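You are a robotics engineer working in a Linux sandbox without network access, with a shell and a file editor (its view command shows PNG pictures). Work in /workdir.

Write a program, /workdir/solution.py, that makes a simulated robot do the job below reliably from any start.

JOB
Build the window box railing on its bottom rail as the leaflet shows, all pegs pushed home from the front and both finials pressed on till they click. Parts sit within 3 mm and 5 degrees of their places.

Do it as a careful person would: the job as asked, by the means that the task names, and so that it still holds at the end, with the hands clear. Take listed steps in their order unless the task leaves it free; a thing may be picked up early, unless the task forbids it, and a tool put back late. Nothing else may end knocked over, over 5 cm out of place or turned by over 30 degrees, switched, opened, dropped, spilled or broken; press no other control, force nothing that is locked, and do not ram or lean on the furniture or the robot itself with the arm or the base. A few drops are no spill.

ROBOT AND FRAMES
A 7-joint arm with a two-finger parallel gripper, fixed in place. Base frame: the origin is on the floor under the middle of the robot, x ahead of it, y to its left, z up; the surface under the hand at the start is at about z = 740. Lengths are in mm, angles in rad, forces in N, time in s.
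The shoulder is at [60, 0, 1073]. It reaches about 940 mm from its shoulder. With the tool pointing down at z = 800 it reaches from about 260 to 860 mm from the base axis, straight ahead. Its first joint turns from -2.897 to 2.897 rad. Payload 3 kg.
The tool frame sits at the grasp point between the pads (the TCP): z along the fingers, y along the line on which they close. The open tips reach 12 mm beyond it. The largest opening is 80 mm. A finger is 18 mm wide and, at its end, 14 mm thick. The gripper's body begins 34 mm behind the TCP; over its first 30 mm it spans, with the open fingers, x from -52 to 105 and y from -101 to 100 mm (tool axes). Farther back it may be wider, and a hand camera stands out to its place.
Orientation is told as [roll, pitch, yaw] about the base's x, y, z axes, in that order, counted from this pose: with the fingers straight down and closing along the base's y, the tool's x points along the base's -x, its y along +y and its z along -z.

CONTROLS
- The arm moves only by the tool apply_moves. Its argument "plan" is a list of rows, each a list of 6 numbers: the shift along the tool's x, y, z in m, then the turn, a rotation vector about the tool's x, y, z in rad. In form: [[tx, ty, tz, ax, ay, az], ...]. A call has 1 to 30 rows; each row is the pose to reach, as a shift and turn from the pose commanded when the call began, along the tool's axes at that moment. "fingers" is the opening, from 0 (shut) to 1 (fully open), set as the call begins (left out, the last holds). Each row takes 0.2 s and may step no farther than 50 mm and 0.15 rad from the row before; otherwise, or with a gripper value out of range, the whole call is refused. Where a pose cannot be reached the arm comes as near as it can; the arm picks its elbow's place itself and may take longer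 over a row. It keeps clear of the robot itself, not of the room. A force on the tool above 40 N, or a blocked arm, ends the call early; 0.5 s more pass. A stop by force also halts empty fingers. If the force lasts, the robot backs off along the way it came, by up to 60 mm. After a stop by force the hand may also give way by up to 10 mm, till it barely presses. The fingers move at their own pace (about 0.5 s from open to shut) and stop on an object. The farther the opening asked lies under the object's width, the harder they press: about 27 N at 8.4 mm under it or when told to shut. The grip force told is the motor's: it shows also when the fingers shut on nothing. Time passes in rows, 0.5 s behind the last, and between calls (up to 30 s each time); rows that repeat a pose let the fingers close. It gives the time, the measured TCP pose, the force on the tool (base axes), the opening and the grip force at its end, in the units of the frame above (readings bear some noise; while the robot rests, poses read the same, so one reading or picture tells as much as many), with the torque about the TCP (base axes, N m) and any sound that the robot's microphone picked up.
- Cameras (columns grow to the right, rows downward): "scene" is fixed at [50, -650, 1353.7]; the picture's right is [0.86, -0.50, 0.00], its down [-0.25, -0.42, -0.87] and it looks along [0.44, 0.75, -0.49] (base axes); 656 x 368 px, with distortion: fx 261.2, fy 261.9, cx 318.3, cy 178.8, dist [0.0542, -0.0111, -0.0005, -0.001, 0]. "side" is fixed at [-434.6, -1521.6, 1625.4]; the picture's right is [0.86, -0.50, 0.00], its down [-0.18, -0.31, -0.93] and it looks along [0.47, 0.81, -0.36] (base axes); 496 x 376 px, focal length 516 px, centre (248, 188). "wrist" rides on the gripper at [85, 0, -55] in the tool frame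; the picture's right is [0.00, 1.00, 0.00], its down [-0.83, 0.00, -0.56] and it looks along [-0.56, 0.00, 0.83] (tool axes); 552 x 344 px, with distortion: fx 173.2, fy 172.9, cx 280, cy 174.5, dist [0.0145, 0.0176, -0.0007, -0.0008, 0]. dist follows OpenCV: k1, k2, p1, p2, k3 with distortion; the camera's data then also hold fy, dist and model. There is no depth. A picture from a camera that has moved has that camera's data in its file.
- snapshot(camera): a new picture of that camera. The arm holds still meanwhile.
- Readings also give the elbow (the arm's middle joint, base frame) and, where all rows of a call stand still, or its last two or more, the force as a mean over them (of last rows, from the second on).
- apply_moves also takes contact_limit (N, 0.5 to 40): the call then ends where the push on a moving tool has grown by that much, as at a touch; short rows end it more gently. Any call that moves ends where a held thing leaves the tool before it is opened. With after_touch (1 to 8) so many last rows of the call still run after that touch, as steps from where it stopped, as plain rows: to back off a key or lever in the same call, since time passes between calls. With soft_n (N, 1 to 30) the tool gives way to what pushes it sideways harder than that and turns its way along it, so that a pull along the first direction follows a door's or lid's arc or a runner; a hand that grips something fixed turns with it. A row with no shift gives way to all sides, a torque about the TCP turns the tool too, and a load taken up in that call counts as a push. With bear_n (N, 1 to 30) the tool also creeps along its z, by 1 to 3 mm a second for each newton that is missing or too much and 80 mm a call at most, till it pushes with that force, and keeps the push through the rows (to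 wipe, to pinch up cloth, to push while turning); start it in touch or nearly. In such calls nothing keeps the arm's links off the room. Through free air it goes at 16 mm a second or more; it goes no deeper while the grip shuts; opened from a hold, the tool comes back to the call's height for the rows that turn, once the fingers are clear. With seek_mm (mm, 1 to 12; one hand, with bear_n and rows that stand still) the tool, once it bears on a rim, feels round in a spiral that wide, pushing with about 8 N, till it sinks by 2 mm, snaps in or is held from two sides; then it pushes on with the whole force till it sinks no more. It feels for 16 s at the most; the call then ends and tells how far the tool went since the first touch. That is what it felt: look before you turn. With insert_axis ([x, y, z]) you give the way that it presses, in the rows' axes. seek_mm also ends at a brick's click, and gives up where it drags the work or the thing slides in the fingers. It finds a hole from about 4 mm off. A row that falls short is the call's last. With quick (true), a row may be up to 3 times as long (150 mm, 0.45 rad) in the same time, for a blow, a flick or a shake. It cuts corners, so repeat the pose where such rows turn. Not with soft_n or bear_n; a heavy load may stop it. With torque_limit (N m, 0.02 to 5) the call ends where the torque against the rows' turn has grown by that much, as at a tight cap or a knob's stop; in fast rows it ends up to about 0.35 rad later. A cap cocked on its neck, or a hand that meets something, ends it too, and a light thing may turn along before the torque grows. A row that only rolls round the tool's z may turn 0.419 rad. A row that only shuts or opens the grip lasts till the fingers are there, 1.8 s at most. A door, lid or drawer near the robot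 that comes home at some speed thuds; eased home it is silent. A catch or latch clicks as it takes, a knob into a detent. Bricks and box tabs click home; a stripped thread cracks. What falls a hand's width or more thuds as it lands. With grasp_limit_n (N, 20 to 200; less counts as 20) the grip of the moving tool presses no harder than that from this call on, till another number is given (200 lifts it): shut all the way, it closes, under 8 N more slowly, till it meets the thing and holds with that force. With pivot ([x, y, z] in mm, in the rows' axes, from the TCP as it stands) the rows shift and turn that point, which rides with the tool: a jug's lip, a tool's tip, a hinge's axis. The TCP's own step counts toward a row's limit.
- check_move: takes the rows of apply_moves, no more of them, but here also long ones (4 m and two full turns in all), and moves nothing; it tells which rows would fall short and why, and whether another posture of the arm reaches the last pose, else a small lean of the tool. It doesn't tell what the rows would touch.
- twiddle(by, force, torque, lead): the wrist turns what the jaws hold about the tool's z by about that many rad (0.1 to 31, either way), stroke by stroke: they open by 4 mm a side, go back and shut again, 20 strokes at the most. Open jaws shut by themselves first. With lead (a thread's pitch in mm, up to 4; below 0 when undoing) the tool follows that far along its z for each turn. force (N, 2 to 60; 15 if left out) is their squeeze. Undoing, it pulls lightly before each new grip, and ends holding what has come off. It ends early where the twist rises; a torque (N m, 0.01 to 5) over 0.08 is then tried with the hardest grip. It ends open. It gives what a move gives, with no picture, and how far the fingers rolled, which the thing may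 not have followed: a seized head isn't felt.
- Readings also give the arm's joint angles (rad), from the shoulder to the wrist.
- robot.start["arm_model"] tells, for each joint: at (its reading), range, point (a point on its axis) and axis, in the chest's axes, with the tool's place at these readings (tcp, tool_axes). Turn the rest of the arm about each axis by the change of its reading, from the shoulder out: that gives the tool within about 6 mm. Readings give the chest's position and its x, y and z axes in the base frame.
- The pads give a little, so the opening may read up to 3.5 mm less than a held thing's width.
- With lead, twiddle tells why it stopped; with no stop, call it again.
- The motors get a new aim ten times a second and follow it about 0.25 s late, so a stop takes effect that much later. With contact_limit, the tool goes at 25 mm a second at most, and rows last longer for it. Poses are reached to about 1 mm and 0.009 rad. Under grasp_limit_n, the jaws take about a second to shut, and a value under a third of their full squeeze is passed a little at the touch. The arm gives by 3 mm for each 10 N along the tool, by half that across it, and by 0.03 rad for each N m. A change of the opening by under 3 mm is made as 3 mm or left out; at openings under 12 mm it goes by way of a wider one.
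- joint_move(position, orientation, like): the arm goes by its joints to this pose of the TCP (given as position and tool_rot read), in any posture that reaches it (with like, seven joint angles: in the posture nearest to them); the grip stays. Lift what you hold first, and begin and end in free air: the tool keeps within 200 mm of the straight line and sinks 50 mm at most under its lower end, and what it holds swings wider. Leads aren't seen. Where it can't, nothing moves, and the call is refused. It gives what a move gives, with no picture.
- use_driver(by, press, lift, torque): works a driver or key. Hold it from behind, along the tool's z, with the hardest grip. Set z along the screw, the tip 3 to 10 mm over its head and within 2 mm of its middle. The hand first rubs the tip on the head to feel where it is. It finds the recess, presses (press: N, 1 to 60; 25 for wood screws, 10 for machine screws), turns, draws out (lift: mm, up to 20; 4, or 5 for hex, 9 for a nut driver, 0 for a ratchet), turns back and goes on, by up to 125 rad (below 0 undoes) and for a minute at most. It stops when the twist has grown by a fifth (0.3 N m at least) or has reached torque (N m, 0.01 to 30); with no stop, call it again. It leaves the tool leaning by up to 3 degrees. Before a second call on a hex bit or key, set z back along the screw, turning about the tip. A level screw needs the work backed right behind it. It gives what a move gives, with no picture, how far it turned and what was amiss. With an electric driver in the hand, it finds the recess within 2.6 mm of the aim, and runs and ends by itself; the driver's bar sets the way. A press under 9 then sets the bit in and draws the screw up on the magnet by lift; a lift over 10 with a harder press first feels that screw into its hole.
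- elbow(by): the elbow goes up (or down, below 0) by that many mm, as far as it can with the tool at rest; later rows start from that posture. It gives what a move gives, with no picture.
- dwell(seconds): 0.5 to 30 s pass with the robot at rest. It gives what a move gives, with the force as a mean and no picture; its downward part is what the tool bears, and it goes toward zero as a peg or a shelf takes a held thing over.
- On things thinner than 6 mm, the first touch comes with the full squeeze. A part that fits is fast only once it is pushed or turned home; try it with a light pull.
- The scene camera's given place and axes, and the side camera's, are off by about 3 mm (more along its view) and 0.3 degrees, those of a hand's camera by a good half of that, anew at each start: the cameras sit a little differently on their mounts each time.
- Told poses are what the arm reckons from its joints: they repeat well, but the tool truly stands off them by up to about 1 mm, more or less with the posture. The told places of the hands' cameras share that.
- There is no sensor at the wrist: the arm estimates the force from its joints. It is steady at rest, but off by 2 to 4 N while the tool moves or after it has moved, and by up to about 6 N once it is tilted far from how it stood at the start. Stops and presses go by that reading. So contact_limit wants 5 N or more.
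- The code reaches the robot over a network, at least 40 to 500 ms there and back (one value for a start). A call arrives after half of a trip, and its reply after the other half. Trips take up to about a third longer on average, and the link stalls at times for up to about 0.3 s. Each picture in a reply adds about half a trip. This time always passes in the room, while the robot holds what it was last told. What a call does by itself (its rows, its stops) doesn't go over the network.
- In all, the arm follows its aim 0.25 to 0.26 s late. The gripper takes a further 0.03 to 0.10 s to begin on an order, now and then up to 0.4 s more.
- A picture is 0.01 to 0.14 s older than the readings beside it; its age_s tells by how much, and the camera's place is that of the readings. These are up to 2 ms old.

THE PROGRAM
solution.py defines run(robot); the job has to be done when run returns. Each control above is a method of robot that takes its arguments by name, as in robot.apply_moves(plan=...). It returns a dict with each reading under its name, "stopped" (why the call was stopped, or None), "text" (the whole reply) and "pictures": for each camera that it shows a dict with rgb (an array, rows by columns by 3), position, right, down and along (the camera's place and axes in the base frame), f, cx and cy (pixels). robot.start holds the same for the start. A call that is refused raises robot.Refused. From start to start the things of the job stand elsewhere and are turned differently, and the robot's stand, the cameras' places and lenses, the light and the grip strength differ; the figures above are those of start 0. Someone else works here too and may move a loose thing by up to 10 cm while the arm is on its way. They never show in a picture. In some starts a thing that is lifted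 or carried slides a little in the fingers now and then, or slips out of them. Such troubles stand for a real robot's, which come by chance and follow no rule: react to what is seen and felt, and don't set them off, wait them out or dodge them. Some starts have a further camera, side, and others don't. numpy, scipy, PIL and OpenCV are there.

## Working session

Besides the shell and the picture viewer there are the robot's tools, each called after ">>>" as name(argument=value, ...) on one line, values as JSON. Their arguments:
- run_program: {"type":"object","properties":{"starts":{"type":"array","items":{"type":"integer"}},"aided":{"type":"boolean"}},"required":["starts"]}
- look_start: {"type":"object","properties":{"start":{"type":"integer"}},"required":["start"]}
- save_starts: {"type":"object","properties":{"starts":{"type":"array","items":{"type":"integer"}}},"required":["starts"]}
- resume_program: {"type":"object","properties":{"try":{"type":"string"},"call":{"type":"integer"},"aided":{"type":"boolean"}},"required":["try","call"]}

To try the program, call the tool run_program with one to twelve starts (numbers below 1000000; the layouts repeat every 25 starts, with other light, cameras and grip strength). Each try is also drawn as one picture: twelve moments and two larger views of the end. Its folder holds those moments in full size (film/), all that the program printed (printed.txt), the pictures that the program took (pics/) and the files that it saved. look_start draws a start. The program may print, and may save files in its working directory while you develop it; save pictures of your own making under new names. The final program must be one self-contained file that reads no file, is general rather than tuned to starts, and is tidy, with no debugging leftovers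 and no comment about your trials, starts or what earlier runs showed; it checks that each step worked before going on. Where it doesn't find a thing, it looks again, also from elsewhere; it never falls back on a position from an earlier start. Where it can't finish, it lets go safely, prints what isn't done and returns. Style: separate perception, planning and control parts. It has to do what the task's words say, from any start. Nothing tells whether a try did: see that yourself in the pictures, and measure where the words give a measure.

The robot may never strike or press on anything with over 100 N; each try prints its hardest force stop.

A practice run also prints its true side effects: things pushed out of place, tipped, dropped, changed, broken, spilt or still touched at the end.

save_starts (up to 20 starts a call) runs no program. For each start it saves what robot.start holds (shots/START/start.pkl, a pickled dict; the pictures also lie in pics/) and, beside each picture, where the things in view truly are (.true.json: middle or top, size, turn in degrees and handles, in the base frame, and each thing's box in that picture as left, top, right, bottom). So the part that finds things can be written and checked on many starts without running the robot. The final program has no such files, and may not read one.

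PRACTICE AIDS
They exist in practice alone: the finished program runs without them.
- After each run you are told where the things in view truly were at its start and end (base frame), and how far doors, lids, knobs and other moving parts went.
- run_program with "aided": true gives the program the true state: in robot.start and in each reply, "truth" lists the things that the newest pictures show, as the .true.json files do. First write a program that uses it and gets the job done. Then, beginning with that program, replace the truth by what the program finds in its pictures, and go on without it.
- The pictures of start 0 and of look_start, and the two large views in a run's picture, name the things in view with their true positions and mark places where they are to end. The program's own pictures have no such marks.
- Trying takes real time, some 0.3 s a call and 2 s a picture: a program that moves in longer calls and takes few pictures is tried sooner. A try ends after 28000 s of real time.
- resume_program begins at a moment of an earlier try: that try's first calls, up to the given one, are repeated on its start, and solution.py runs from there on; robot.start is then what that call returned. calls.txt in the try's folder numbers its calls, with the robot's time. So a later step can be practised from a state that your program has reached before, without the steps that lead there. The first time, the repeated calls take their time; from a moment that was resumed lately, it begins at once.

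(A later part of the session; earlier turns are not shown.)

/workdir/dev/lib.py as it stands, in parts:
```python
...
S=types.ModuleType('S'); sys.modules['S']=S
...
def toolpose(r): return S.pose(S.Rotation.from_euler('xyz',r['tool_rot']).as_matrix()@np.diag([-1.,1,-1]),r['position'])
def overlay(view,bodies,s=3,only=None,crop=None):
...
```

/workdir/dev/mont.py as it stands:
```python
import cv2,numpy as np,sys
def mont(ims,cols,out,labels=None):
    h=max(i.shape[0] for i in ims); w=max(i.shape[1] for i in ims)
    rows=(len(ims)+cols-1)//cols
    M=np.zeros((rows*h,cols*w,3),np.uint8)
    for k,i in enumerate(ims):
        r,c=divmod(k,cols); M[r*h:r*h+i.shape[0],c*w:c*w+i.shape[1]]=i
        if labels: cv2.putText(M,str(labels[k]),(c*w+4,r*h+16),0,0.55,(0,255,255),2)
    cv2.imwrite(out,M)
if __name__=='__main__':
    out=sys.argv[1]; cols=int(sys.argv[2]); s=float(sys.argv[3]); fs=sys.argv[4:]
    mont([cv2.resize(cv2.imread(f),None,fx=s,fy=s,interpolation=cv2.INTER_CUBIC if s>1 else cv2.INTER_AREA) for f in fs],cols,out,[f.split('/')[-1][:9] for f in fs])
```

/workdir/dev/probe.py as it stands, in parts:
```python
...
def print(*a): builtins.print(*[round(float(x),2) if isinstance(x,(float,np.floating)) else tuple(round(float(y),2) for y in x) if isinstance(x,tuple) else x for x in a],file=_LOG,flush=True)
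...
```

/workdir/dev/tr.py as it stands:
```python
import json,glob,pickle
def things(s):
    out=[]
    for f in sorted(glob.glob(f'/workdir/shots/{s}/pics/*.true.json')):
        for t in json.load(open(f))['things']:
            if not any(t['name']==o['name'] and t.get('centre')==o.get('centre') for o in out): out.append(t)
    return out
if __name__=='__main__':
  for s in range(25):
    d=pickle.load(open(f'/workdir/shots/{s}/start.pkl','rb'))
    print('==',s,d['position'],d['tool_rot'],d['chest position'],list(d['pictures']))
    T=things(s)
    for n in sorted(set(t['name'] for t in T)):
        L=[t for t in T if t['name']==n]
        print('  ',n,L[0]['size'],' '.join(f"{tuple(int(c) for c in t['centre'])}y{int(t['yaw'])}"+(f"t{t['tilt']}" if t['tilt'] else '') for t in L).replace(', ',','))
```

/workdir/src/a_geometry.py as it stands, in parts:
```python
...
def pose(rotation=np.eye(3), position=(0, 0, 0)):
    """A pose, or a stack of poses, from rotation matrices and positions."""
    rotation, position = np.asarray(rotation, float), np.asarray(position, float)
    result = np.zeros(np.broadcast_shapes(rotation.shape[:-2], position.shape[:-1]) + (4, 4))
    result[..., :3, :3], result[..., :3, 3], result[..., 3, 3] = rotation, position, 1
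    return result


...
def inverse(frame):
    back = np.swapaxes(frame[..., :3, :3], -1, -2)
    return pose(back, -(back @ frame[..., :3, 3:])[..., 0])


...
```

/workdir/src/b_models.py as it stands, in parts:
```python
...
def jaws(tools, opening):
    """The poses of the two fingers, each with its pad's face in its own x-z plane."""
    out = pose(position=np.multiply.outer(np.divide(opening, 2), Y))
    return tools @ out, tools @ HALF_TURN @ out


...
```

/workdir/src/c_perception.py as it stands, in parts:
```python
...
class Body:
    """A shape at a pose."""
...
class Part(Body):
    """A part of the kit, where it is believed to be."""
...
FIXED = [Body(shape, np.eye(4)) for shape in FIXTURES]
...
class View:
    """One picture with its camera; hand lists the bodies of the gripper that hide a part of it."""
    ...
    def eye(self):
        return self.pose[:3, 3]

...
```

```bash
cd /workdir && cat src/d_planning.py
```

```text
# ======================================================================================
# PLANNING
# ======================================================================================

class Kinematics:
    """The arm's forward and inverse kinematics, for whole stacks of postures at once."""

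    def __init__(self, start, frame=np.eye(4)):
        model = start["arm_model"]
        chest = inverse(frame) @ pose(np.array(start["chest axes"]).T, start["chest position"])
        self.zero = np.array(model["at"])
        self.low, self.high = np.array(model["range"]).T
        self.points = place(chest, model["point"])
        self.axes = unit(np.array(model["axis"]) @ chest[:3, :3].T)
        tool_axes = Rotation.from_matrix(np.array(model["tool_axes"]).T).as_matrix()
        self.tool = chest @ pose(tool_axes, model["tcp"])
        self.skews = np.array([cross(np.eye(3), axis) for axis in self.axes])

    def chain(self, joints):
        """The tool's poses, and a point on each joint's axis with that axis."""
        angles = (np.atleast_2d(joints) - self.zero)[..., None, None]
        turns = np.eye(3) + np.sin(angles) * self.skews + (1 - np.cos(angles)) * (self.skews @ self.skews)
        frames = pose(turns, self.points - (turns @ self.points[..., None])[..., 0])
        for k in range(1, 7):
            frames[:, k] = frames[:, k - 1] @ frames[:, k]
        points = (frames[..., :3, :3] @ self.points[..., None])[..., 0] + frames[..., :3, 3]
        axes = (frames[..., :3, :3] @ self.axes[..., None])[..., 0]
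        return frames[:, 6] @ self.tool, points, axes

    def forward(self, joints):
        tools = self.chain(joints)[0]
        return tools if np.ndim(joints) > 1 else tools[0]

    def room(self, joints):
        """How far the joint nearest to the end of its range is from it."""
        return np.minimum(joints - self.low, self.high - joints).min(-1)

    def solve(self, targets, seeds, rounds=30, ease=0.0):
        """Postures near the seeds that reach the targets, and which of them do."""
        joints = np.array(np.broadcast_to(seeds, (len(targets), 7)), float)
        for count in range(rounds + 1):
            tools, points, axes = self.chain(joints)
            spin = Rotation.from_matrix(targets[:, :3, :3] @ tools[:, :3, :3].transpose(0, 2, 1))
            error = np.c_[(targets[:, :3, 3] - tools[:, :3, 3]) / 400, spin.as_rotvec()]
            if count == rounds:
                return joints, np.linalg.norm(error, axis=1) < 2e-3
            columns = np.concatenate([cross(axes, tools[:, None, :3, 3] - points) / 400, axes], 2)
            push = np.maximum(0.5 - (joints - self.low), 0) - np.maximum(0.5 - (self.high - joints), 0)
            push *= ease * (count < rounds - 5)
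            error -= (columns * push[..., None]).sum(1)
            free = np.clip(np.minimum(joints - self.low, self.high - joints) / 0.3, 0.02, 1)[..., None]
            gram = columns.transpose(0, 2, 1) @ (free * columns) + 5e-4 * np.eye(6)
            step = push + ((free * columns) @ np.linalg.solve(gram, error[..., None]))[..., 0]
            step /= np.maximum(1, abs(step).max(1, keepdims=True) / 0.45)
            joints = np.clip(joints + step, self.low, self.high)

    def seeds(self, targets):
        """For each target some postures, with the elbow up, to begin solving from."""
        first = np.array([(0, 0.2, 0, 2.0, roll, 1.2, spin) for roll in (-1.4, 0, 1.4) for spin in (-2.6, -0.8, 1.0)])
        ahead, aim = self.tool[:2, 3] - self.points[0, :2], targets[:, :2, 3] - self.points[0, :2]
        bearing = self.zero[0] + np.angle((aim @ [1, 1j]) / (ahead @ [1, 1j]))
        return first + bearing[:, None, None] * np.eye(7)[0]

    def strain(self, joints):
        """How awkward postures are: near the ends of the ranges, or with the elbow swung out."""
        near = np.maximum(0.45 - np.minimum(joints - self.low, self.high - joints), 0)
        return (8 * (near ** 2).sum(-1) + 0.25 * joints[..., 2] ** 2 + 0.06 * joints[..., 4] ** 2
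                + 2 * np.maximum(-0.5 - joints[..., 1], 0) + 2 * np.maximum(0.7 - joints[..., 3], 0))

    def links(self, joints):
        """The bulk of the forearm and wrist."""
        tools, points, axes = self.chain(joints)
        wrist, across, neck = points[:, 5], axes[:, 5], tools[:, :3, 3] - 207 * tools[:, :3, 2]
        starts = [points[:, 3], wrist - 60 * across, wrist, neck + 40 * tools[:, :3, 2]]
        ends = [wrist, wrist + 60 * across, neck, neck - 15 * tools[:, :3, 2]]
        return Boxes.rods(np.stack(starts, 1), np.stack(ends, 1), [65.0, 55.0, 50.0, 50.0])

    def stand(self):
        """The bulk of the arm's own foot and the plate under it."""
        shoulder = self.points[0]
        return Boxes.rods(np.array([shoulder - 600 * Z] * 2), np.array([shoulder, shoulder - 450 * Z]), [95.0, 150.0])


@dataclass
class Holds(Table):
    """Grasps on a part at a given pose."""
    grasp: np.ndarray    # which of the kind's grasps
    tool: np.ndarray
    cost: np.ndarray
    joints: np.ndarray


@dataclass
class Transfer:
    """A part, a seat for it, and one grasp that serves at both ends."""
    part: Part
    seat: Seat
    pick: Holds
    put: Holds
    lift: np.ndarray     # the shift that takes the part out of where it lies
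    cost: float


STAND_OFF, LEAST_GAP, FINGER_PLAY = 50.0, 0.7, 4.5


class Planner:
    """Finds grasps, postures and routes that keep the arm clear of everything it knows of."""

    def __init__(self, kinematics, parts, random):
        self.arm, self.parts, self.random = kinematics, parts, random
        self.fixed = FIXED_BOXES + kinematics.stand()
        if not parts:
            self.fixed += UNSEEN_BOXES

    def obstacles(self, but=None):
        return sum((part.kind.boxes.at(part.pose) for part in self.parts if part is not but), self.fixed)

    def holds(self, grasps, symmetries, frame, travel, obstacles, among=slice(None), least=LEAST_GAP):
        """The grasps on a part at a pose with which the hand can come, go, and shift by travel."""
        numbers = np.arange(len(grasps))[among]
        tools = (frame @ symmetries[:, None] @ grasps.tool[numbers]).reshape(-1, 4, 4)
        numbers = np.tile(numbers, len(symmetries))
        holds = Holds(numbers, tools, np.full(len(tools), 8.0), np.zeros((len(tools), 7)))[tools[:, 2, 2] < 0.2]
        for back, share in ((0, 0), (0, 1), (1, 0), (0, 0.5), (0.6, 0), (0.3, 0)):
            tools = moved(holds.tool, share * travel) @ shift(z=-back * STAND_OFF)
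            width = grasps.width[holds.grasp]
            gap = hand_clearance(tools, width + FINGER_PLAY * (width > 0), obstacles, 8.0)
            holds.cost = np.minimum(holds.cost, gap)
            holds = holds[gap > least]
        holds.cost = 2.5 * np.exp(-holds.cost / 2) + grasps.cost[holds.grasp] / 2 + 0.6 * (1 + holds.tool[:, 2, 2])
        return holds

    def reach(self, holds, travel, obstacles):
        """The holds that the arm can take and leave again, once for each posture that does it."""
        seeds = self.arm.seeds(holds.tool)
        holds = holds[np.repeat(np.arange(len(holds)), seeds.shape[1])]
        if len(holds):
            holds.joints, solved = self.arm.solve(holds.tool, seeds.reshape(-1, 7), 24, ease=0.5)
            holds = holds[solved & (self.arm.room(holds.joints) > 0.1)]
        for offset, back in ((0, 0), (travel, 0), (0, STAND_OFF)):
            if len(holds):
                joints, solved = self.arm.solve(moved(holds.tool, offset * np.ones(3)) @ shift(z=-back), holds.joints, 5)
                holds.cost = holds.cost + self.arm.strain(joints) / 3
                holds = holds[solved & (self.arm.room(joints) > 0.08) & (self.arm.links(joints).clearance(obstacles) > 8)]
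        return holds

    def way_out(self, part):
        """A shift that takes a part out of where it lies without carrying anything along, or None."""
        for seat in HOLDERS.get(part.kind, []) + [seat for _, kind, seats in STEPS if kind is part.kind for seat in seats]:
            if np.linalg.norm(part.pose[:3, 3] - seat.pose[:3, 3]) < seat.depth and part.pose[2, 2] > 0.98:
                return -seat.way * (seat.depth + seat.hover)
        obstacles = self.obstacles(part)
        length = part.pose[:3, np.ptp(part.shape.vertices, axis=0).argmax()]
        for way in (Z, unit(Z + length), unit(Z - length), unit(Z + 4 * length), unit(Z - 4 * length)):
            path = part.kind.boxes.at(pose(position=np.outer(np.arange(0, 41, 5), way)) @ part.pose)
            gaps = np.array([path.clearance(obstacles[k:k + 1], 3.0) for k in range(len(obstacles))])
            if (gaps.min(1) > np.minimum(gaps[:, 0], 0) - 1.5).all():
                return 40 * way
        return None

    def pair(self, picks, puts, travels, obstacles):
        """The cheapest pick and put that share a grasp and that the arm can reach, or None."""
        def cheapest(holds):
            costs = np.full(1 + max(picks.grasp.max(initial=0), puts.grasp.max(initial=0)), np.inf)
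            np.minimum.at(costs, holds.grasp, holds.cost)
            return costs

        bound, best = cheapest(picks) + cheapest(puts), None
        order = np.argsort(bound)[:np.isfinite(bound).sum()]
        for chunk in np.split(order, [8, 24, 56, 120, 250]):
            if not len(chunk) or (best and bound[chunk[0]] + 0.7 > best[0]):
                break
            pick, put = (self.reach(few_of_each(holds[np.isin(holds.grasp, chunk)]), travel, obstacles)
                         for holds, travel in zip((picks, puts), travels))
            cost = pick.cost[:, None] + put.cost + 0.12 * np.linalg.norm(pick.joints[:, None] - put.joints, axis=2)
            cost[pick.grasp[:, None] != put.grasp] = np.inf
            if cost.min(initial=np.inf) < (best[0] if best else np.inf):
                row, column = np.unravel_index(cost.argmin(), cost.shape)
                best = cost.min(), pick[row], put[column]
        return best

    def seat_holds(self, part, seat, obstacles, among=slice(None)):
        return self.holds(part.kind.grasps, part.kind.symmetries, seat.backed(seat.short), seat.travel, obstacles, among)

    def picks(self, part):
        """The holds on a part where it lies, and the shift that lifts it out."""
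        lift = self.way_out(part)
        among = slice(0) if lift is None else slice(None)
        return self.holds(part.kind.grasps, part.kind.symmetries, part.pose, Z if lift is None else lift,
                          self.obstacles(part), among), lift

    def direct(self, part, seats):
        """The best way to bring a part to one of some seats with a single grasp, or None."""
        (picks, lift), obstacles, found = self.picks(part), self.obstacles(part), []
        for seat in seats if len(picks) else ():
            puts = self.seat_holds(part, seat, obstacles, np.unique(picks.grasp))
            if best := self.pair(picks, puts, (lift, seat.travel), obstacles):
                found.append(Transfer(part, seat, *best[1:], lift, best[0]))
        return min(found, key=lambda transfer: transfer.cost, default=None)

    def stations(self, part, count=150):
        """Free places to set a part down in, the roomiest and nearest first."""
        kind, obstacles = part.kind, self.obstacles(part)
        rests = np.array(kind.rests[:2 if kind is POST else 1])
        poses = random_yaws(self.random, 4000) @ rests[self.random.integers(len(rests), size=4000)]
        poses[:, :2, 3] = self.random.uniform(BENCH_LOW, (BENCH_HIGH[0], 450), (len(poses), 2))
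        poses[:, 2, 3] = -(poses[:, 2, :3] @ kind.shape.vertices.T).min(1)
        corners = kind.shape.bounds.vertices @ poses[:, :2, :3].transpose(0, 2, 1) + poses[:, None, :2, 3]
        rim = np.minimum(corners - BENCH_LOW, BENCH_HIGH - corners).min((1, 2))
        gap = np.minimum(kind.boxes.at(poses).clearance(obstacles[1:], 60.0), rim + 15)
        cost = np.linalg.norm(poses[:, :2, 3] - part.pose[:2, 3], axis=1) / 8 - gap
        free = [Seat(poses[k]) for k in np.argsort(cost) if gap[k] > 18][:count]
        holders = [seat for seat in HOLDERS.get(kind, [])
                   if all(np.linalg.norm((other.pose - seat.pose)[:2, 3]) > 25 for other in self.parts if other is not part)
                   and apart(seat.pose, part.pose)[0] > 6]
        return holders + free if kind in (HEART, FIR) else free[:count // 2] + holders + free[count // 2:]

    def by_station(self, part, seats):
        """The first half of a way to one of some seats on which the part is set down and taken anew."""
        (picks, lift), obstacles, found = self.picks(part), self.obstacles(part), []
        ends = [self.seat_holds(part, seat, obstacles) for seat in seats]
        onward = np.unique(np.concatenate([puts.grasp for puts in ends]))
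        for station in self.stations(part) if len(picks) and len(onward) else ():
            puts = self.seat_holds(part, station, obstacles, np.unique(picks.grasp))
            again = self.seat_holds(part, station, obstacles, onward) if len(puts) else puts
            first = len(again) and self.pair(picks, puts, (lift, station.travel), obstacles)
            seconds = [self.pair(again, last, (station.travel, seat.travel), obstacles)
                       for seat, last in zip(seats, ends) if first]
            if any(seconds):
                cost = first[0] + min(second[0] for second in seconds if second)
                found.append(Transfer(part, station, *first[1:], lift, cost))
                if len(found) == 4:
                    break
        return min(found, key=lambda transfer: transfer.cost, default=None)

    @contextmanager
    def imagining(self, part, frame):
        """Plan for a while as if a part had another pose."""
        real, part.pose = part.pose, frame
        try:
            yield
        finally:
            part.pose = real

    def clearing(self, part, seats):
        """A way to set aside another loose part that keeps this one from its seats, or None."""
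        spots = np.array([frame[:3, 3] for frame in [part.pose] + [seat.pose for seat in seats]])
        for other in self.parts:
            nearness = np.linalg.norm(place(other.pose, other.shape.bounds.points)[:, None] - spots, axis=2).min()
            if other is part or other.built or other.kind is LEAFLET or nearness > 170:
                continue
            with self.imagining(other, shift(z=-2000)):
                if not self.direct(part, seats):
                    continue
            for station in self.stations(other, 40):
                with self.imagining(other, station.pose):
                    clear = self.direct(part, seats)
                if clear and (transfer := self.direct(other, [station])):
                    return transfer
        return None

    def next_transfer(self, kind, seats):
        """What to move next so that a part of a kind gets to one of some seats, or None."""
        loose = [part for part in self.parts if part.kind is kind and not part.built]
        for way in (self.direct, self.by_station, self.clearing):
            if found := list(filter(None, (way(part, seats) for part in loose))):
                return min(found, key=lambda transfer: transfer.cost)
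        return None

    def best_hold(self, holds, travel, obstacles, joints):
        """The cheapest of some holds for an arm that comes from a posture, or None."""
        for batch in np.split(np.argsort(holds.cost), [30, 100])[:3]:
            if len(found := self.reach(holds[batch[:200]], travel, obstacles)):
                return found[np.argmin(found.cost + 0.15 * np.linalg.norm(found.joints - joints, axis=1))]
        return None

    def put(self, part, grip, width, seat, joints):
        """How to bring a part to a seat with the grip that the hand has on it, or None."""
        grasp, obstacles = Grasps(inverse(grip)[None], np.array([width]), np.zeros(1)), self.obstacles(part)
        holds = self.holds(grasp, part.kind.symmetries, seat.backed(seat.short), seat.travel, obstacles, least=-1.0)
        return self.best_hold(holds, seat.travel, obstacles, joints)

    def press(self, part, seat, travel, joints):
        """How to press a part home with the shut fingertips, or None."""
        obstacles, symmetries = self.obstacles(part), part.kind.symmetries[::-(-len(part.kind.symmetries) // 18)]
        return self.best_hold(self.holds(part.kind.presses, symmetries, seat.pose, travel, obstacles), travel, obstacles, joints)

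    def vantage(self, target, distance, elevation, azimuth, joints):
        """A posture from which the wrist camera looks at a point about as asked, or None."""
        changes = np.array(list(itertools.product((0, 40, 80), (0, -10, 10, -20), (0, -15, 15, -35, 35))))
        tools = np.array([viewpoint(target, *(change + (distance, elevation, azimuth))) for change in changes])
        holds = Holds(np.zeros(len(tools), int), tools, abs(changes) @ (0.012, 0.04, 0.03), np.zeros((len(tools), 7)))
        obstacles = self.obstacles()
        return self.best_hold(holds[hand_clearance(tools, WIDEST, obstacles, 25.0) > 20], np.zeros(3), obstacles, joints)

    def opening(self, tool, width, part):
        """How wide to open round a part: wide enough to be sure of it, as far as there is room."""
        openings = width + np.arange(14, FINGER_PLAY - 0.1, -0.5)
        frames, obstacles = between(tool, tool @ shift(z=-30), np.linspace(0, 1, 4)), self.obstacles(part)
        gaps = np.array([min(FINGER_BOXES.at(jaw).clearance(obstacles[1:]).min() for jaw in jaws(frames, opening))
                         for opening in openings])
        return openings[np.argmax(np.minimum(gaps, (openings - width) / 3))]

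    def posture(self, tool, near):
        return self.arm.solve(tool[None], near, 10)[0][0]

    def route(self, start, goal, opening, load=None, but=None):
        """A way between two postures: straight up, across through some postures, straight down.

        load is the bulk of what the hand carries, in the tool's frame. Gives the postures of the
        way across, or None.
        """
        obstacles, ends = self.obstacles(but), np.array([start, goal])
        tools = self.arm.forward(ends)

        def gaps(frames, most):
            gap = hand_clearance(frames, opening, obstacles, most)
            return gap if load is None else np.minimum(gap, load.at(frames).clearance(obstacles, most))

        def ladder(tool, joints):
            """The postures straight above one, as far up as the way is free."""
            frames = pose(position=np.outer(np.arange(0, 400, 8.0), Z)) @ tool
            postures, solved = self.arm.solve(frames, joints, 14)
            gap = gaps(frames, 2.0)
            free = np.cumprod(solved & (self.arm.room(postures) > 0.05) & (gap > gap[0] - 1.5))
            return postures[:max(1, free.sum()):4]

        ladders = [ladder(tool, joints) for tool, joints in zip(tools, ends)]
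        bulges = np.array([(0, 0, 0), (-100, 0, 0), (0, 0, 90), (-90, 0, 130)])
        for margin, height in itertools.product((25.0, 10.0), tools[:, 2, 3].min() + np.arange(0, 400, 32)):
            rungs = np.ceil((height - tools[:, 2, 3]) / 32).clip(0, [len(rungs) - 1 for rungs in ladders])
            raised = np.array([postures[int(rung)] for postures, rung in zip(ladders, rungs)])
            tops = self.arm.forward(raised)
            for bulge in bulges if gaps(tops, margin).min() >= margin else ():
                share = np.linspace(0, 1, max(2 + 2 * bulge.any(), 2 + int(np.ptp(raised, axis=0).max() / 0.7)))[:, None]
                postures = raised[0] + share * (raised[1] - raised[0])
                frames = self.arm.forward(postures)
                frames[:, :3, 3] = tops[0, :3, 3] + share * np.diff(tops[:, :3, 3], axis=0) + np.sin(np.pi * share) * bulge
                bent, solved = self.arm.solve(frames, postures, 10)
                postures = np.where((solved & (self.arm.room(bent) > 0.05))[:, None], bent, postures)
                path = np.concatenate([np.linspace(a, b, 20) for a, b in zip(postures, postures[1:])])
                if gaps(self.arm.forward(path), margin).min() >= margin and self.arm.links(path).clearance(obstacles).min() > 8:
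                    return postures
        return None


def few_of_each(holds, count=5):
    """The cheapest few holds for each grasp."""
    holds = holds[np.lexsort((holds.cost, holds.grasp))]
    return holds[np.arange(len(holds)) - np.searchsorted(holds.grasp, holds.grasp) < count]


def viewpoint(target, distance, elevation, azimuth):
    """The tool's pose from which the wrist camera looks at a point; at azimuth 0 it looks to the back."""
    tilt = turn(azimuth * DEG * Z) @ turn((elevation - 56) * DEG * Y) @ TOOL_DOWN
    camera = tilt @ CAMERA
    return moved(tilt, np.array(target) - camera[:3, 3] - distance * camera[:3, 2])
```

```bash
cd /workdir && cat src/e_control.py; cat dev/probe.py dev/build.py dev/lib.py
```

```text
# ======================================================================================
# CONTROL
# ======================================================================================

BENCH_HEIGHT = 740.0
SURVEY = (((-60, 310, 0), 400, 75, 0), ((-80, 100, 0), 400, 65, 70), ((-60, -260, 0), 380, 68, 75),
          ((170, -320, 0), 390, 70, 55), ((130, -320, 0), 380, 65, 0), ((-130, -300, 0), 350, 85, 0),
          ((110, -330, 0), 390, 72, -65), ((-90, -200, 0), 390, 65, -70), ((-60, 0, 0), 360, 78, 0))
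HOPS = ((0, 0), (0, 0), (2, 0), (-2, 0), (0, 2), (0, -2), (3, 3), (-3, -3), (3, -3), (-3, 3))


class Setback(Exception):
    """Something did not go as planned; the robot can look again and try anew."""


class Arm:
    """The robot's controls and readings, told in the bench's frame."""

    def __init__(self, robot):
        self.robot, self.reading = robot, robot.start
        self.frame, self.mount = np.eye(4), np.eye(4)
        self.sounds = ""

    @property
    def tool(self):
        rotation = Rotation.from_euler("xyz", self.reading["tool_rot"]).as_matrix()
        return inverse(self.frame) @ pose(rotation, self.reading["position"]) @ TOOL_DOWN

    @property
    def joints(self):
        return np.array(self.reading["joint angles"])

    @property
    def opening(self):
        return self.reading["gripper_width"]

    def command(self, control, **arguments):
        """Run a control; True if it ran to its end."""
        try:
            self.reading = control(**arguments)
        except self.robot.Refused as refusal:
            raise Setback(f"a move was refused: {refusal}") from None
        return not self.reading["stopped"]

    def slide(self, target, step=30.0, **limits):
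        """Go straight to a pose; True unless something stops the tool on the way."""
        while True:
            twist = to_twist(inverse(self.tool) @ target)
            count = 1 + int(max(np.linalg.norm(twist[:3]) / step, np.linalg.norm(twist[3:]) / 0.12))
            rows = np.outer(np.arange(1, count + 1) / count, twist * np.repeat([1e-3, 1], 3))
            arrived = self.command(self.robot.apply_moves, plan=rows[:30].tolist(), **limits)
            if count <= 30 or not arrived:
                return arrived

    def go(self, target, step=30.0):
        """Go straight through free air."""
        if not self.slide(target, step) or apart(self.tool, target)[0] > 12:
            raise Setback(f"the arm was stopped: {self.reading['stopped']}")

    def line_up(self, target):
        """Go to a pose and take up what the arm falls short of it."""
        for _ in range(4):
            distance, angle = apart(self.tool, target)
            if distance < 0.3 and angle < 0.0025:
                break
            self.go(target, 15.0)

    def feel_to(self, target, way, force, beyond=0.0):
        """Go toward a pose till it is reached or the way is barred; gives how far short the tool stops."""
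        short = np.inf
        for _ in range(5):
            arrived = self.slide(moved(target, beyond * way), 5.0, contact_limit=force)
            before, short = short, (target - self.tool)[:3, 3] @ way
            if arrived or short < 0.3 or before - short < 1.0:
                break
        return short

    def swing(self, tool, joints):
        """Go by the joints to a posture."""
        tool = self.frame @ tool
        orientation = Rotation.from_matrix((tool @ TOOL_DOWN)[:3, :3]).as_euler("xyz")
        if not self.command(self.robot.joint_move, position=tool[:3, 3].tolist(),
                            orientation=orientation.tolist(), like=joints.tolist()):
            raise Setback(f"the arm was stopped: {self.reading['stopped']}")

    def set_fingers(self, opening):
        self.command(self.robot.apply_moves, plan=[[0.0] * 6], fingers=float(np.clip(opening / WIDEST, 0, 1)))

    def view_of(self, picture):
        hand = [Body(HAND_BODY, self.tool)] + [Body(FINGER, jaw) for jaw in jaws(self.tool, self.opening)]
        view = View(picture, hand)
        view.pose = inverse(self.frame) @ view.pose @ self.mount
        return view

    def look(self):
        return self.view_of(self.robot.snapshot(camera="wrist")["pictures"]["wrist"])


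class Builder:
    """Carries out the leaflet's steps, checking each one."""

    def __init__(self, robot):
        self.arm = Arm(robot)
        self.random = np.random.default_rng(1)
        self.scene = Scene(self.random)
        self.planner = None
        self.held, self.grip, self.width = None, None, 0.0
        self.filled = {}

    # ---- getting about

    def move_frame(self, bench, views=()):
        """Adopt a better pose of the bench, given in the present frame."""
        self.arm.frame = self.arm.frame @ bench
        for view in views:
            view.reframe(bench)
        self.replan()

    def replan(self):
        self.planner = Planner(Kinematics(self.arm.robot.start, self.arm.frame), self.scene.parts, self.random)

    def travel(self, tool, joints):
        """Take the hand, with what it holds, clear of everything to a pose in a posture near the one given."""
        arm, kinematics = self.arm, self.planner.arm
        load = self.held and self.held.kind.boxes.at(self.grip)
        postures = self.planner.route(arm.joints, self.planner.posture(tool, joints), arm.opening, load, self.held)
        if postures is None:
            raise Setback("there is no free way for the arm")
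        frames = kinematics.forward(postures)
        if apart(arm.tool, frames[0])[0] > 5:
            arm.go(frames[0])
        for frame, posture in zip(frames[1:], postures[1:]):
            arm.swing(frame, posture)
        if apart(arm.tool, tool)[0] > 5:
            arm.go(tool, 22.0)

    # ---- looking

    def views_from(self, viewpoints):
        views = []
        self.arm.set_fingers(WIDEST)
        for viewpoint_ in viewpoints:
            if vantage := self.planner.vantage(*viewpoint_, self.arm.joints):
                self.travel(vantage.tool, vantage.joints)
                views.append(self.arm.look())
        return views

    def find_bench(self):
        """Find the bench, calibrate the wrist camera on it and find the things on it."""
        pictures = self.arm.robot.start["pictures"]
        views = [self.arm.view_of(pictures["wrist"]), View(pictures["scene"])]
        self.move_frame(locate_bench(views, BENCH_HEIGHT, self.random)[0])
        views = self.views_from(SURVEY)
        found, _ = Backdrop(views, []).best_poses(np.eye(4)[None], *bench_pattern(self.random, 600, 12),
                                                  np.array([60, 60, 0, 0, 0, 0.12]), self.random)
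        self.move_frame(found[0], views)
        bench, self.arm.mount, match = calibrate(views, FIXED)
        self.move_frame(bench)
        print("bench", match, to_twist(self.arm.frame), to_twist(self.arm.mount))
        self.scene.update(views)
        self.replan()

    def survey(self):
        self.scene.update(self.views_from(SURVEY))
        self.filled = {seat: part for seat, part in self.filled.items() if part in self.scene.parts}

    # ---- handling

    def pick(self, transfer):
        arm, part = self.arm, transfer.part
        grasp = inverse(part.pose) @ transfer.pick.tool
        width, planned = part.kind.grasps.width[transfer.pick.grasp], part.pose
        arm.set_fingers(self.planner.opening(transfer.pick.tool, width, part))
        self.travel(transfer.pick.tool @ shift(z=-STAND_OFF), transfer.pick.joints)
        view = arm.look()
        if not self.scene.confirm(part, view):
            self.scene.parts.remove(part)
            raise Setback(f"the {part.kind.name} is not where it was")
        print("confirm", to_twist(inverse(planned) @ part.pose), likeness(part, [view], self.scene.bodies))
        if gone := self.scene.gone([view]):
            raise Setback(f"the {gone[0].kind.name} is not where it was")
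        distance, angle = apart(planned, part.pose)
        if distance > 4 or angle > 0.1:
            return False
        tool = part.pose @ grasp
        arm.go(tool @ shift(z=-22), 20.0)
        arm.line_up(tool @ shift(z=-22))
        if arm.feel_to(tool, tool[:3, 2], 7.0) > 2.5:
            arm.go(tool @ shift(z=-STAND_OFF))
            raise Setback(f"the fingers met something at the {part.kind.name}")
        arm.set_fingers(0)
        if not -4 < arm.opening - width < 2:
            arm.set_fingers(width + 8)
            arm.go(tool @ shift(z=-STAND_OFF))
            raise Setback(f"the fingers missed the {part.kind.name}")
        error = to_twist(inverse(arm.tool) @ tool) * [1, 0, 1, 0, 1, 0]
        self.held, self.grip, self.width = part, from_twist(error) @ inverse(grasp), width
        arm.go(moved(arm.tool, transfer.lift), 10.0)
        return True

    def check_grip(self):
        """See how the held part sits in the fingers now; gives how far it has shifted."""
        arm, part = self.arm, self.held
        if arm.opening < self.width - 5:
            raise Setback(f"the {part.kind.name} has slipped out")
        part.pose, before = arm.tool @ self.grip, self.grip
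        view = arm.look()
        self.scene.in_hand(part, arm.tool, view)
        self.grip = inverse(arm.tool) @ part.pose
        print("grip", to_twist(self.grip @ inverse(before)), likeness(part, [view], self.scene.bodies))
        return np.linalg.norm(place(self.grip, part.shape.vertices) - place(before, part.shape.vertices), axis=1).max()

    def bring(self, seat, joints):
        """Carry the held part to the mouth of a seat; gives the pose that the part is to be let go at."""
        self.check_grip()
        for _ in range(4):
            put = self.planner.put(self.held, self.grip, self.width, seat, joints)
            if put is None:
                break
            goal, joints = put.tool @ self.grip, put.joints
            self.travel(moved(put.tool, seat.travel), put.joints)
            if self.check_grip() < 4:
                return goal
        raise Setback(f"the {self.held.kind.name} cannot be put in with this grip")

    def put(self, seat, joints):
        arm, part = self.arm, self.held
        goal = self.bring(seat, joints)
        across = np.array([Y, cross(seat.way, Y)])
        for hop in HOPS:
            tool = moved(goal, np.array(hop) @ across) @ inverse(self.grip)
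            arm.line_up(moved(tool, seat.travel))
            short = arm.feel_to(tool, seat.way, seat.force, 0.0 if seat.short else 2.0)
            print("put", hop, round(short, 1))
            if short < max(4.0, 0.4 * (seat.depth - seat.short)):
                break
            arm.go(moved(tool, seat.travel), 10.0)
            self.check_grip()
        else:
            raise Setback(f"the {part.kind.name} does not go in")
        part.pose = arm.tool @ self.grip
        arm.set_fingers(self.planner.opening(arm.tool, self.width, part))
        self.held = None
        arm.go(arm.tool @ shift(z=-STAND_OFF), 12.0)
        view = arm.look()
        if not self.scene.confirm(part, view):
            self.scene.parts.remove(part)
            raise Setback(f"the {part.kind.name} did not stay where it was put")
        print("placed", to_twist(inverse(goal) @ part.pose), likeness(part, [view], self.scene.bodies))

    def press(self, part, seat):
        arm = self.arm
        travel = -seat.way * (8 + max(0.0, (seat.pose - part.pose)[:3, 3] @ seat.way))
        hold = self.planner.press(part, seat, travel, arm.joints)
        if hold is None:
            raise Setback(f"the {part.kind.name} cannot be pressed")
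        arm.set_fingers(0)
        self.travel(moved(hold.tool, travel), hold.joints)
        arm.line_up(moved(hold.tool, travel))
        for force in (20, 35):
            arm.slide(moved(hold.tool, 14 * seat.way), 3.0, contact_limit=force)
            print("press", force, ((hold.tool - arm.tool)[:3, 3] @ seat.way).round(1))
        part.pose = moved(part.pose, ((seat.pose - part.pose)[:3, 3] @ seat.way) * seat.way)
        arm.go(moved(hold.tool, -8 * seat.way), 10.0)
        arm.go(arm.tool @ shift(z=-STAND_OFF), 20.0)
        view = arm.look()
        print("pressed", self.scene.confirm(part, view), (part.pose - seat.pose)[:3, 3], likeness(part, [view], self.scene.bodies))

    def recover(self):
        if self.held and self.arm.opening < self.width - 5:
            self.scene.parts.remove(self.held)
            self.held = None
        if self.held:
            for station in self.planner.stations(self.held):
                if self.planner.put(self.held, self.grip, self.width, station, self.arm.joints):
                    self.put(station, self.arm.joints)
                    break
        self.survey()

    # ---- the job

    def fill(self, kind, seat):
        for _ in range(8):
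            try:
                transfer = self.planner.next_transfer(kind, [seat])
                if transfer is None:
                    raise Setback(f"no {kind.name} can be brought in")
                print("transfer", transfer.part.kind.name, transfer.part.pose[:3, 3], transfer.seat.pose[:3, 3], round(transfer.cost, 1))
                if self.pick(transfer):
                    self.put(transfer.seat, transfer.put.joints)
                    if transfer.seat is seat:
                        if seat.fast:
                            self.press(transfer.part, seat)
                        transfer.part.built, self.filled[seat] = True, transfer.part
                        return True
            except Setback as setback:
                print(setback)
                self.recover()
        return False

    def build(self):
        self.find_bench()
        for name, kind, seats in STEPS:
            for seat in seats:
                if not self.fill(kind, seat):
                    print("not done:", name)
                    return
        self.survey()


def run(robot):
    Builder(robot).build()


# ---- dev probe
import builtins,pickle,time,traceback,os
np.set_printoptions(precision=3,suppress=True,linewidth=250)
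_LOG=open('log.txt','w'); _T0=time.time(); _N=[0,0]
def print(*a): builtins.print(*[round(float(x),2) if isinstance(x,(float,np.floating)) else tuple(round(float(y),2) for y in x) if isinstance(x,tuple) else x for x in a],file=_LOG,flush=True)
class _Proxy:
    def __init__(s,r): s._r=r; s.start=r.start; s.Refused=r.Refused
    def __getattr__(s,n):
        def f(**k):
            _N[0]+=1
            try: r=getattr(s._r,n)(**k)
            except s._r.Refused as e: print('  #',_N[0],n,'REFUSED',str(e)[:300]); raise
            if n=='snapshot':
                b=s.b; c=k['camera']; p=dict(r['pictures'][c]); cv2.imwrite(f's{_N[0]:04d}.jpg',p.pop('rgb')[:,:,::-1],[1,96,cv2.IMWRITE_JPEG_SAMPLING_FACTOR,cv2.IMWRITE_JPEG_SAMPLING_FACTOR_444])
                pickle.dump(dict(pic=p,cam=c,reading={a:v for a,v in b.arm.reading.items() if a!='pictures'},frame=b.arm.frame,mount=b.arm.mount,truth=r.get('truth'),parts=[(q.kind.name,q.pose,q.built,q is b.held) for q in b.scene.parts]),open(f's{_N[0]:04d}.pkl','wb'))
                print('  #',_N[0],'snap')
            else:
                ex={a:v for a,v in r.items() if a not in('stopped','text','time','position','tool_rot','force','ft_torque','gripper_width','gripper_force','joint angles','elbow','chest position','chest axes','pictures','truth') and 'stopped' not in a and 'mean' not in a}
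                print('  #',_N[0],n[:5],r['time'],{a:(len(v) if a=='plan' else round(v,2)) for a,v in k.items() if a not in('position','orientation','like')},place(inverse(s.b.arm.frame),r['position']).round(1),'F',(np.array(r['force'])@s.b.arm.frame[:3,:3]).round(),'w',r['gripper_width'],('dq',np.abs(np.array(r['joint angles'])-k['like']).max().round(2)) [1] if 'like' in k else '',(r['stopped'] or '')[:110],ex or '')
            return r
        return f
_upd=Scene.update
def _update(self,views):
    _upd(self,views); _N[1]+=1
    print('UPDATE',[(p.kind.name[:4],p.pose[:3,3].round().astype(int).tolist()) for p in self.parts if not p.built],'missing',[k.name for k in KINDS if self.missing(k)])
    if _N[1]==1: pickle.dump((_P.b.arm.frame,[(p.kind.name,p.pose) for p in self.parts]),open('lay.pkl','wb'))
Scene.update=_update
def run(robot):
    global _P
    _P=_Proxy(robot); b=_P.b=Builder(_P)
    try: MAIN(b)
    except Exception: print(traceback.format_exc()); builtins.print(traceback.format_exc()[-300:])
    print('END',round(time.time()-_T0),'cpu',round(time.process_time()))
import sys,glob
s=''.join(open(f).read() for f in sorted(glob.glob('/workdir/src/*.py')))
mode=sys.argv[1] if len(sys.argv)>1 else 'dev'
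if mode!='final':
    s="import os\nos.environ['OMP_NUM_THREADS']=os.environ['OPENBLAS_NUM_THREADS']='1'\n"+s+open('/workdir/dev/probe.py').read()
    s+={'dev':'def MAIN(b): b.build()\n','survey':'def MAIN(b): b.find_bench()\n'}.get(mode) or open(mode).read()
open('/workdir/solution.py','w').write(s.rstrip('\n')+'\n')
import glob,pickle,sys,types,numpy as np,cv2
sys.path.insert(0,'/workdir/dev')
from mont import mont
S=types.ModuleType('S'); sys.modules['S']=S
for f in sorted(glob.glob('/workdir/src/*.py')): exec(compile(open(f).read(),f,'exec'),S.__dict__)
np.set_printoptions(precision=2,suppress=True,linewidth=170)
def toolpose(r): return S.pose(S.Rotation.from_euler('xyz',r['tool_rot']).as_matrix()@np.diag([-1.,1,-1]),r['position'])
def overlay(view,bodies,s=3,only=None,crop=None):
    im=cv2.resize(view.rgb[:,:,::-1].astype(np.uint8),None,fx=s,fy=s,interpolation=cv2.INTER_CUBIC)
    for b in (only or bodies):
        e=S.visible_edges(view,b,bodies)
        for p,k in zip(e['pixels'],e['kind']): cv2.circle(im,tuple(np.int32(np.round((p+.5)*s-.5))),1,[(255,255,0),(255,0,255),(0,255,255)][k],-1)
    if crop is not None:
        c=np.int32((view.project(np.array(crop[0],float))[0]+.5)*s); w,h=crop[1:]
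        im=cv2.getRectSubPix(im,(w,h),(float(np.clip(c[0],0,im.shape[1]-1)),float(np.clip(c[1],0,im.shape[0]-1))))
    return im[::-1,::-1].copy() if view.hand else im
def hand(r):
    T=toolpose(r); w=r['gripper_width']; return [S.Body(S.HAND_BODY,T),S.Body(S.FINGER,T@S.shift(y=w/2)),S.Body(S.FINGER,T@S.HALF_TURN@S.shift(y=w/2))]
```

```bash
cd /workdir && grep -n -B14 -A12 -m2 'put (0.0, 0.0) 33.5' runs/007_start1/log.txt | cut -c1-200; ls runs/007_start1 | head -20; ls runs/007_start1/film
```

```text
383-  # 340 apply 648.3 {'plan': 5} [ 177.1 -330.   190.3] F [-0. -1.  0.] w 34.0   {"joints allow a turn about the tool's z of": [4.189, -2.094]}
384-  # 341 joint 650.5 {} [  59.7 -298.6  197.4] F [-0. -1. -5.] w 34.0 0.02  
385-  # 342 joint 652.7 {} [ -15.5 -265.8  205.7] F [ 1. -1. -7.] w 34.0 0.0  
386-  # 343 joint 654.8 {} [ -32.2 -232.9  214.2] F [ 1.  0. -6.] w 34.0 0.0  
387-  # 344 joint 657.1 {} [  -7.2 -200.1  221.6] F [ 1.  0. -2.] w 34.0 0.02  
388-  # 345 apply 658.6 {'plan': 2} [  -8.  -199.7  189.4] F [ 1.  0. -3.] w 34.0   {"joints allow a turn about the tool's z of": [3.316, -3.142]}
389-  # 346 snap
390-grip [-0.664  0.313 -0.235  0.     0.011  0.003] (0.84, 0.7, 14240.0)
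391-  # 347 apply 661.1 {'plan': 1} [  -6.7 -199.9  190.5] F [ 0.  1. -3.] w 34.0   {"joints allow a turn about the tool's z of": [3.316, -3.142]}
392-  # 348 apply 662.4 {'plan': 1} [  -7.5 -199.1  190.1] F [ 1.  1. -3.] w 34.0   {"joints allow a turn about the tool's z of": [3.316, -3.142]}
393-  # 349 apply 663.6 {'plan': 1} [  -8.  -200.3  190.1] F [ 1. -0. -3.] w 34.0   {"joints allow a turn about the tool's z of": [3.316, -3.142]}
394-  # 350 apply 664.9 {'plan': 1} [  -6.7 -199.6  191.2] F [ 1.  0. -3.] w 34.0   {"joints allow a turn about the tool's z of": [3.316, -3.142]}
395-  # 351 apply 667.0 {'plan': 10, 'contact_limit': 16} [  -7.1 -200.2  176.8] F [ 1. -0. -1.] w 34.0  stopped in row 5: the force on the tool changed by as much as was asked; the commanded pose now
396-  # 352 apply 668.6 {'plan': 8, 'contact_limit': 16} [  -7.2 -200.   176.8] F [ 1.  1. -0.] w 34.0  stopped in row 3: the force on the tool changed by as much as was asked; the commanded pose now 
397:put (0.0, 0.0) 33.5
398-  # 353 apply 670.1 {'plan': 2} [  -7.4 -199.7  190.1] F [ 2.  0. -4.] w 34.0   {"joints allow a turn about the tool's z of": [3.316, -2.967]}
399-  # 354 snap
400-grip [-0.031 -0.236 -0.095  0.001  0.    -0.004] (0.84, 0.72, 14291.0)
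401-  # 355 apply 672.6 {'plan': 1} [  -7.6 -199.4  191. ] F [ 1.  0. -3.] w 34.0   {"joints allow a turn about the tool's z of": [3.316, -2.967]}
402-  # 356 apply 673.9 {'plan': 1} [  -6.7 -200.1  189.5] F [ 1.  1. -3.] w 34.0   {"joints allow a turn about the tool's z of": [3.316, -2.967]}
403-  # 357 apply 675.1 {'plan': 1} [  -7.6 -199.4  190.5] F [ 1.  2. -3.] w 34.0   {"joints allow a turn about the tool's z of": [3.316, -2.967]}
404-  # 358 apply 676.5 {'plan': 1} [  -6.7 -200.4  189.9] F [ 1.  2. -2.] w 34.0   {"joints allow a turn about the tool's z of": [3.316, -3.142]}
405-  # 359 apply 678.8 {'plan': 10, 'contact_limit': 16} [  -7.4 -199.9  177. ] F [ 1. -0. -1.] w 34.0  stopped in row 5: the force on the tool changed by as much as was asked; the commanded pose now
406-  # 360 apply 680.4 {'plan': 8, 'contact_limit': 16} [  -7.1 -199.9  177. ] F [ 1.  0. -2.] w 34.0  stopped in row 3: the force on the tool changed by as much as was asked; the commanded pose now 
407-put (0.0, 0.0) 33.6
408-  # 361 apply 681.8 {'plan': 2} [  -7.4 -200.   190. ] F [ 2.  1. -2.] w 34.0   {"joints allow a turn about the tool's z of": [3.316, -3.142]}
409-  # 362 snap
calls.txt
film
film.png
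lay.pkl
log.txt
pics
printed.txt
s0004.jpg
s0004.pkl
s0008.jpg
s0008.pkl
s0010.jpg
s0010.pkl
s0013.jpg
s0013.pkl
s0016.jpg
s0016.pkl
s0018.jpg
s0018.pkl
s0021.jpg
00_0s.png
01_39s.png
02_104s.png
03_149s.png
04_211s.png
05_295s.png
06_457s.png
07_629s.png
08_820s.png
09_961s.png
10_1128s.png
11_1260s.png
```

View /workdir/start0/pics/000_scene.png

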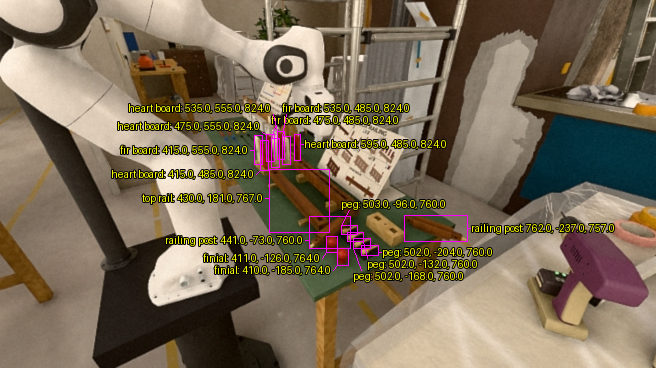

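```bash
cd /workdir && cat > dev/snap.py <<'EOF'
import os; os.environ['OMP_NUM_THREADS']='1'
from lib import *
KN={k.name:k for k in S.KINDS+(S.LEAFLET,)}
def load(run,n):
    d=pickle.load(open(f'/workdir/runs/{run}/s{n:04d}.pkl','rb')); p=dict(d['pic']); p['rgb']=cv2.imread(f'/workdir/runs/{run}/s{n:04d}.jpg')[:,:,::-1]
    T=S.inverse(d['frame'])@toolpose(d['reading']); w=d['reading']['gripper_width']
    hand=[S.Body(S.HAND_BODY,T)]+[S.Body(S.FINGER,j) for j in S.jaws(T,w)]
    v=S.View(p,hand if d['cam']=='wrist' else ()); v.pose=S.inverse(d['frame'])@v.pose@(d['mount'] if d['cam']=='wrist' else np.eye(4))
    parts=[S.Part(KN[k].shape,P,KN[k],b) for k,P,b,h in d['parts']]; held=[q for q,x in zip(parts,d['parts']) if x[3]]
    return d,v,T,parts,(held[0] if held else None)
if __name__=='__main__':
    run=sys.argv[1]; ims=[]
    for n in sys.argv[2:]:
        d,v,T,parts,held=load(run,int(n)); b=S.FIXED+parts
        ims.append(overlay(v,b,2 if len(sys.argv)<=4 else 1,only=S.FIXED[:4]+parts))
    if len(ims)%2 and len(ims)>2: ims.append(ims[0]*0)
    cv2.imwrite('/workdir/v/a.png',np.vstack(ims) if len(ims)<=2 else np.vstack([np.hstack(ims[i:i+2]) for i in range(0,len(ims),2)]))
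EOF
cd dev && python snap.py 007_start1 346 && python - <<'EOF'
from snap import *
d,v,T,parts,held=load('007_start1',346)
print(T,held.pose,d['frame'])
for t in d['truth']:
    if 'post' in t['name'] or 'rail' in t['name']: print(t)
EOF
cat lay.py
```

```text
[[  -0.16    0.      0.99   -8.  ]
 [   0.     -1.      0.   -199.72]
 [   0.99    0.      0.16  189.4 ]
 [   0.      0.      0.      1.  ]] [[   1.      0.     -0.     -0.47]
 [   0.      1.      0.   -199.78]
 [   0.     -0.      1.    176.3 ]
 [   0.      0.      0.      1.  ]] [[  0.71  -0.71  -0.   304.28]
 [  0.71   0.71  -0.   565.08]
 [  0.     0.     1.   739.43]
 [  0.     0.     0.     1.  ]]
{'name': 'railing post', 'centre': [162.0, 707.0, 869.0], 'size': [34.0, 34.0, 201.0], 'yaw': 135.0, 'tilt': 0, 'foot_top_z': [769.0, 970.0]}
{'name': 'railing post', 'centre': [443.0, 421.0, 915.0], 'size': [34.0, 34.0, 201.0], 'yaw': 135.0, 'tilt': 0, 'foot_top_z': [814.0, 1016.0]}
{'name': 'top rail', 'centre': [194.0, 456.0, 767.0], 'size': [460.0, 44.0, 30.0], 'yaw': -45.0, 'tilt': 0, 'foot_top_z': [752.0, 782.0]}
from lib import *
from S import *
from tr import things
import pickle
HE=np.array([(-150,300),(-90,370),(-30,370),(30,300)],float); FI=np.array([(-150,370),(-90,300),(-30,300)],float)
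def bench_of(T):
    """bench pose from true board places"""
    best=None
    H=np.array([t['centre'][:2] for t in T if t['name']=='heart board']).reshape(-1,2); F=np.array([t['centre'][:2] for t in T if t['name']=='fir board']).reshape(-1,2)
    for yaw in (0,45,-45,90,-90,180):
        R=turn(yaw*DEG*Z)[:2,:2]
        for h in HE:
            o=H[0]-R@h
            dh=(H[:,None]-(HE@R.T+o)); df=(F[:,None]-(FI@R.T+o))
            d=np.vstack([dh[np.arange(len(H)),np.linalg.norm(dh,axis=2).argmin(1)],df[np.arange(len(F)),np.linalg.norm(df,axis=2).argmin(1)]])
            c=np.abs(d).sum()
            if best is None or c<best[0]: best=(c,o+d.mean(0),yaw)
    return shift(*best[1],740)@turn(best[2]*DEG*Z),best[2]
def layout(s):
    T=things(s); B,yaw=bench_of(T); return T,B,yaw
if __name__=='__main__':
  for s in range(25):
    d=pickle.load(open(f'/workdir/shots/{s}/start.pkl','rb'))
    T,B,yaw=layout(s); I=inverse(B)
    f=lambda n,tl=True:' '.join(f"({','.join(str(int(round(c))) for c in place(I,t['centre']))})y{int(t['yaw']-yaw)%180}"+(f"t{t['tilt']}" if t['tilt'] else '') for t in T if t['name']==n)
    pegs=[place(I,t['centre']) for t in T if t['name']=='peg']; out=[p for p in pegs if abs(p[0]+62.7)>4 or abs(p[2]-20)>2]
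    print(s,B[:2,3].round(),yaw,'rob',place(I,[60,0,0])[:2].round(),'P',f('railing post'),'F',f('finial').replace('y','/'),'R',f('top rail'),'pegs',len(pegs),[p.round().astype(int).tolist() for p in out])
```

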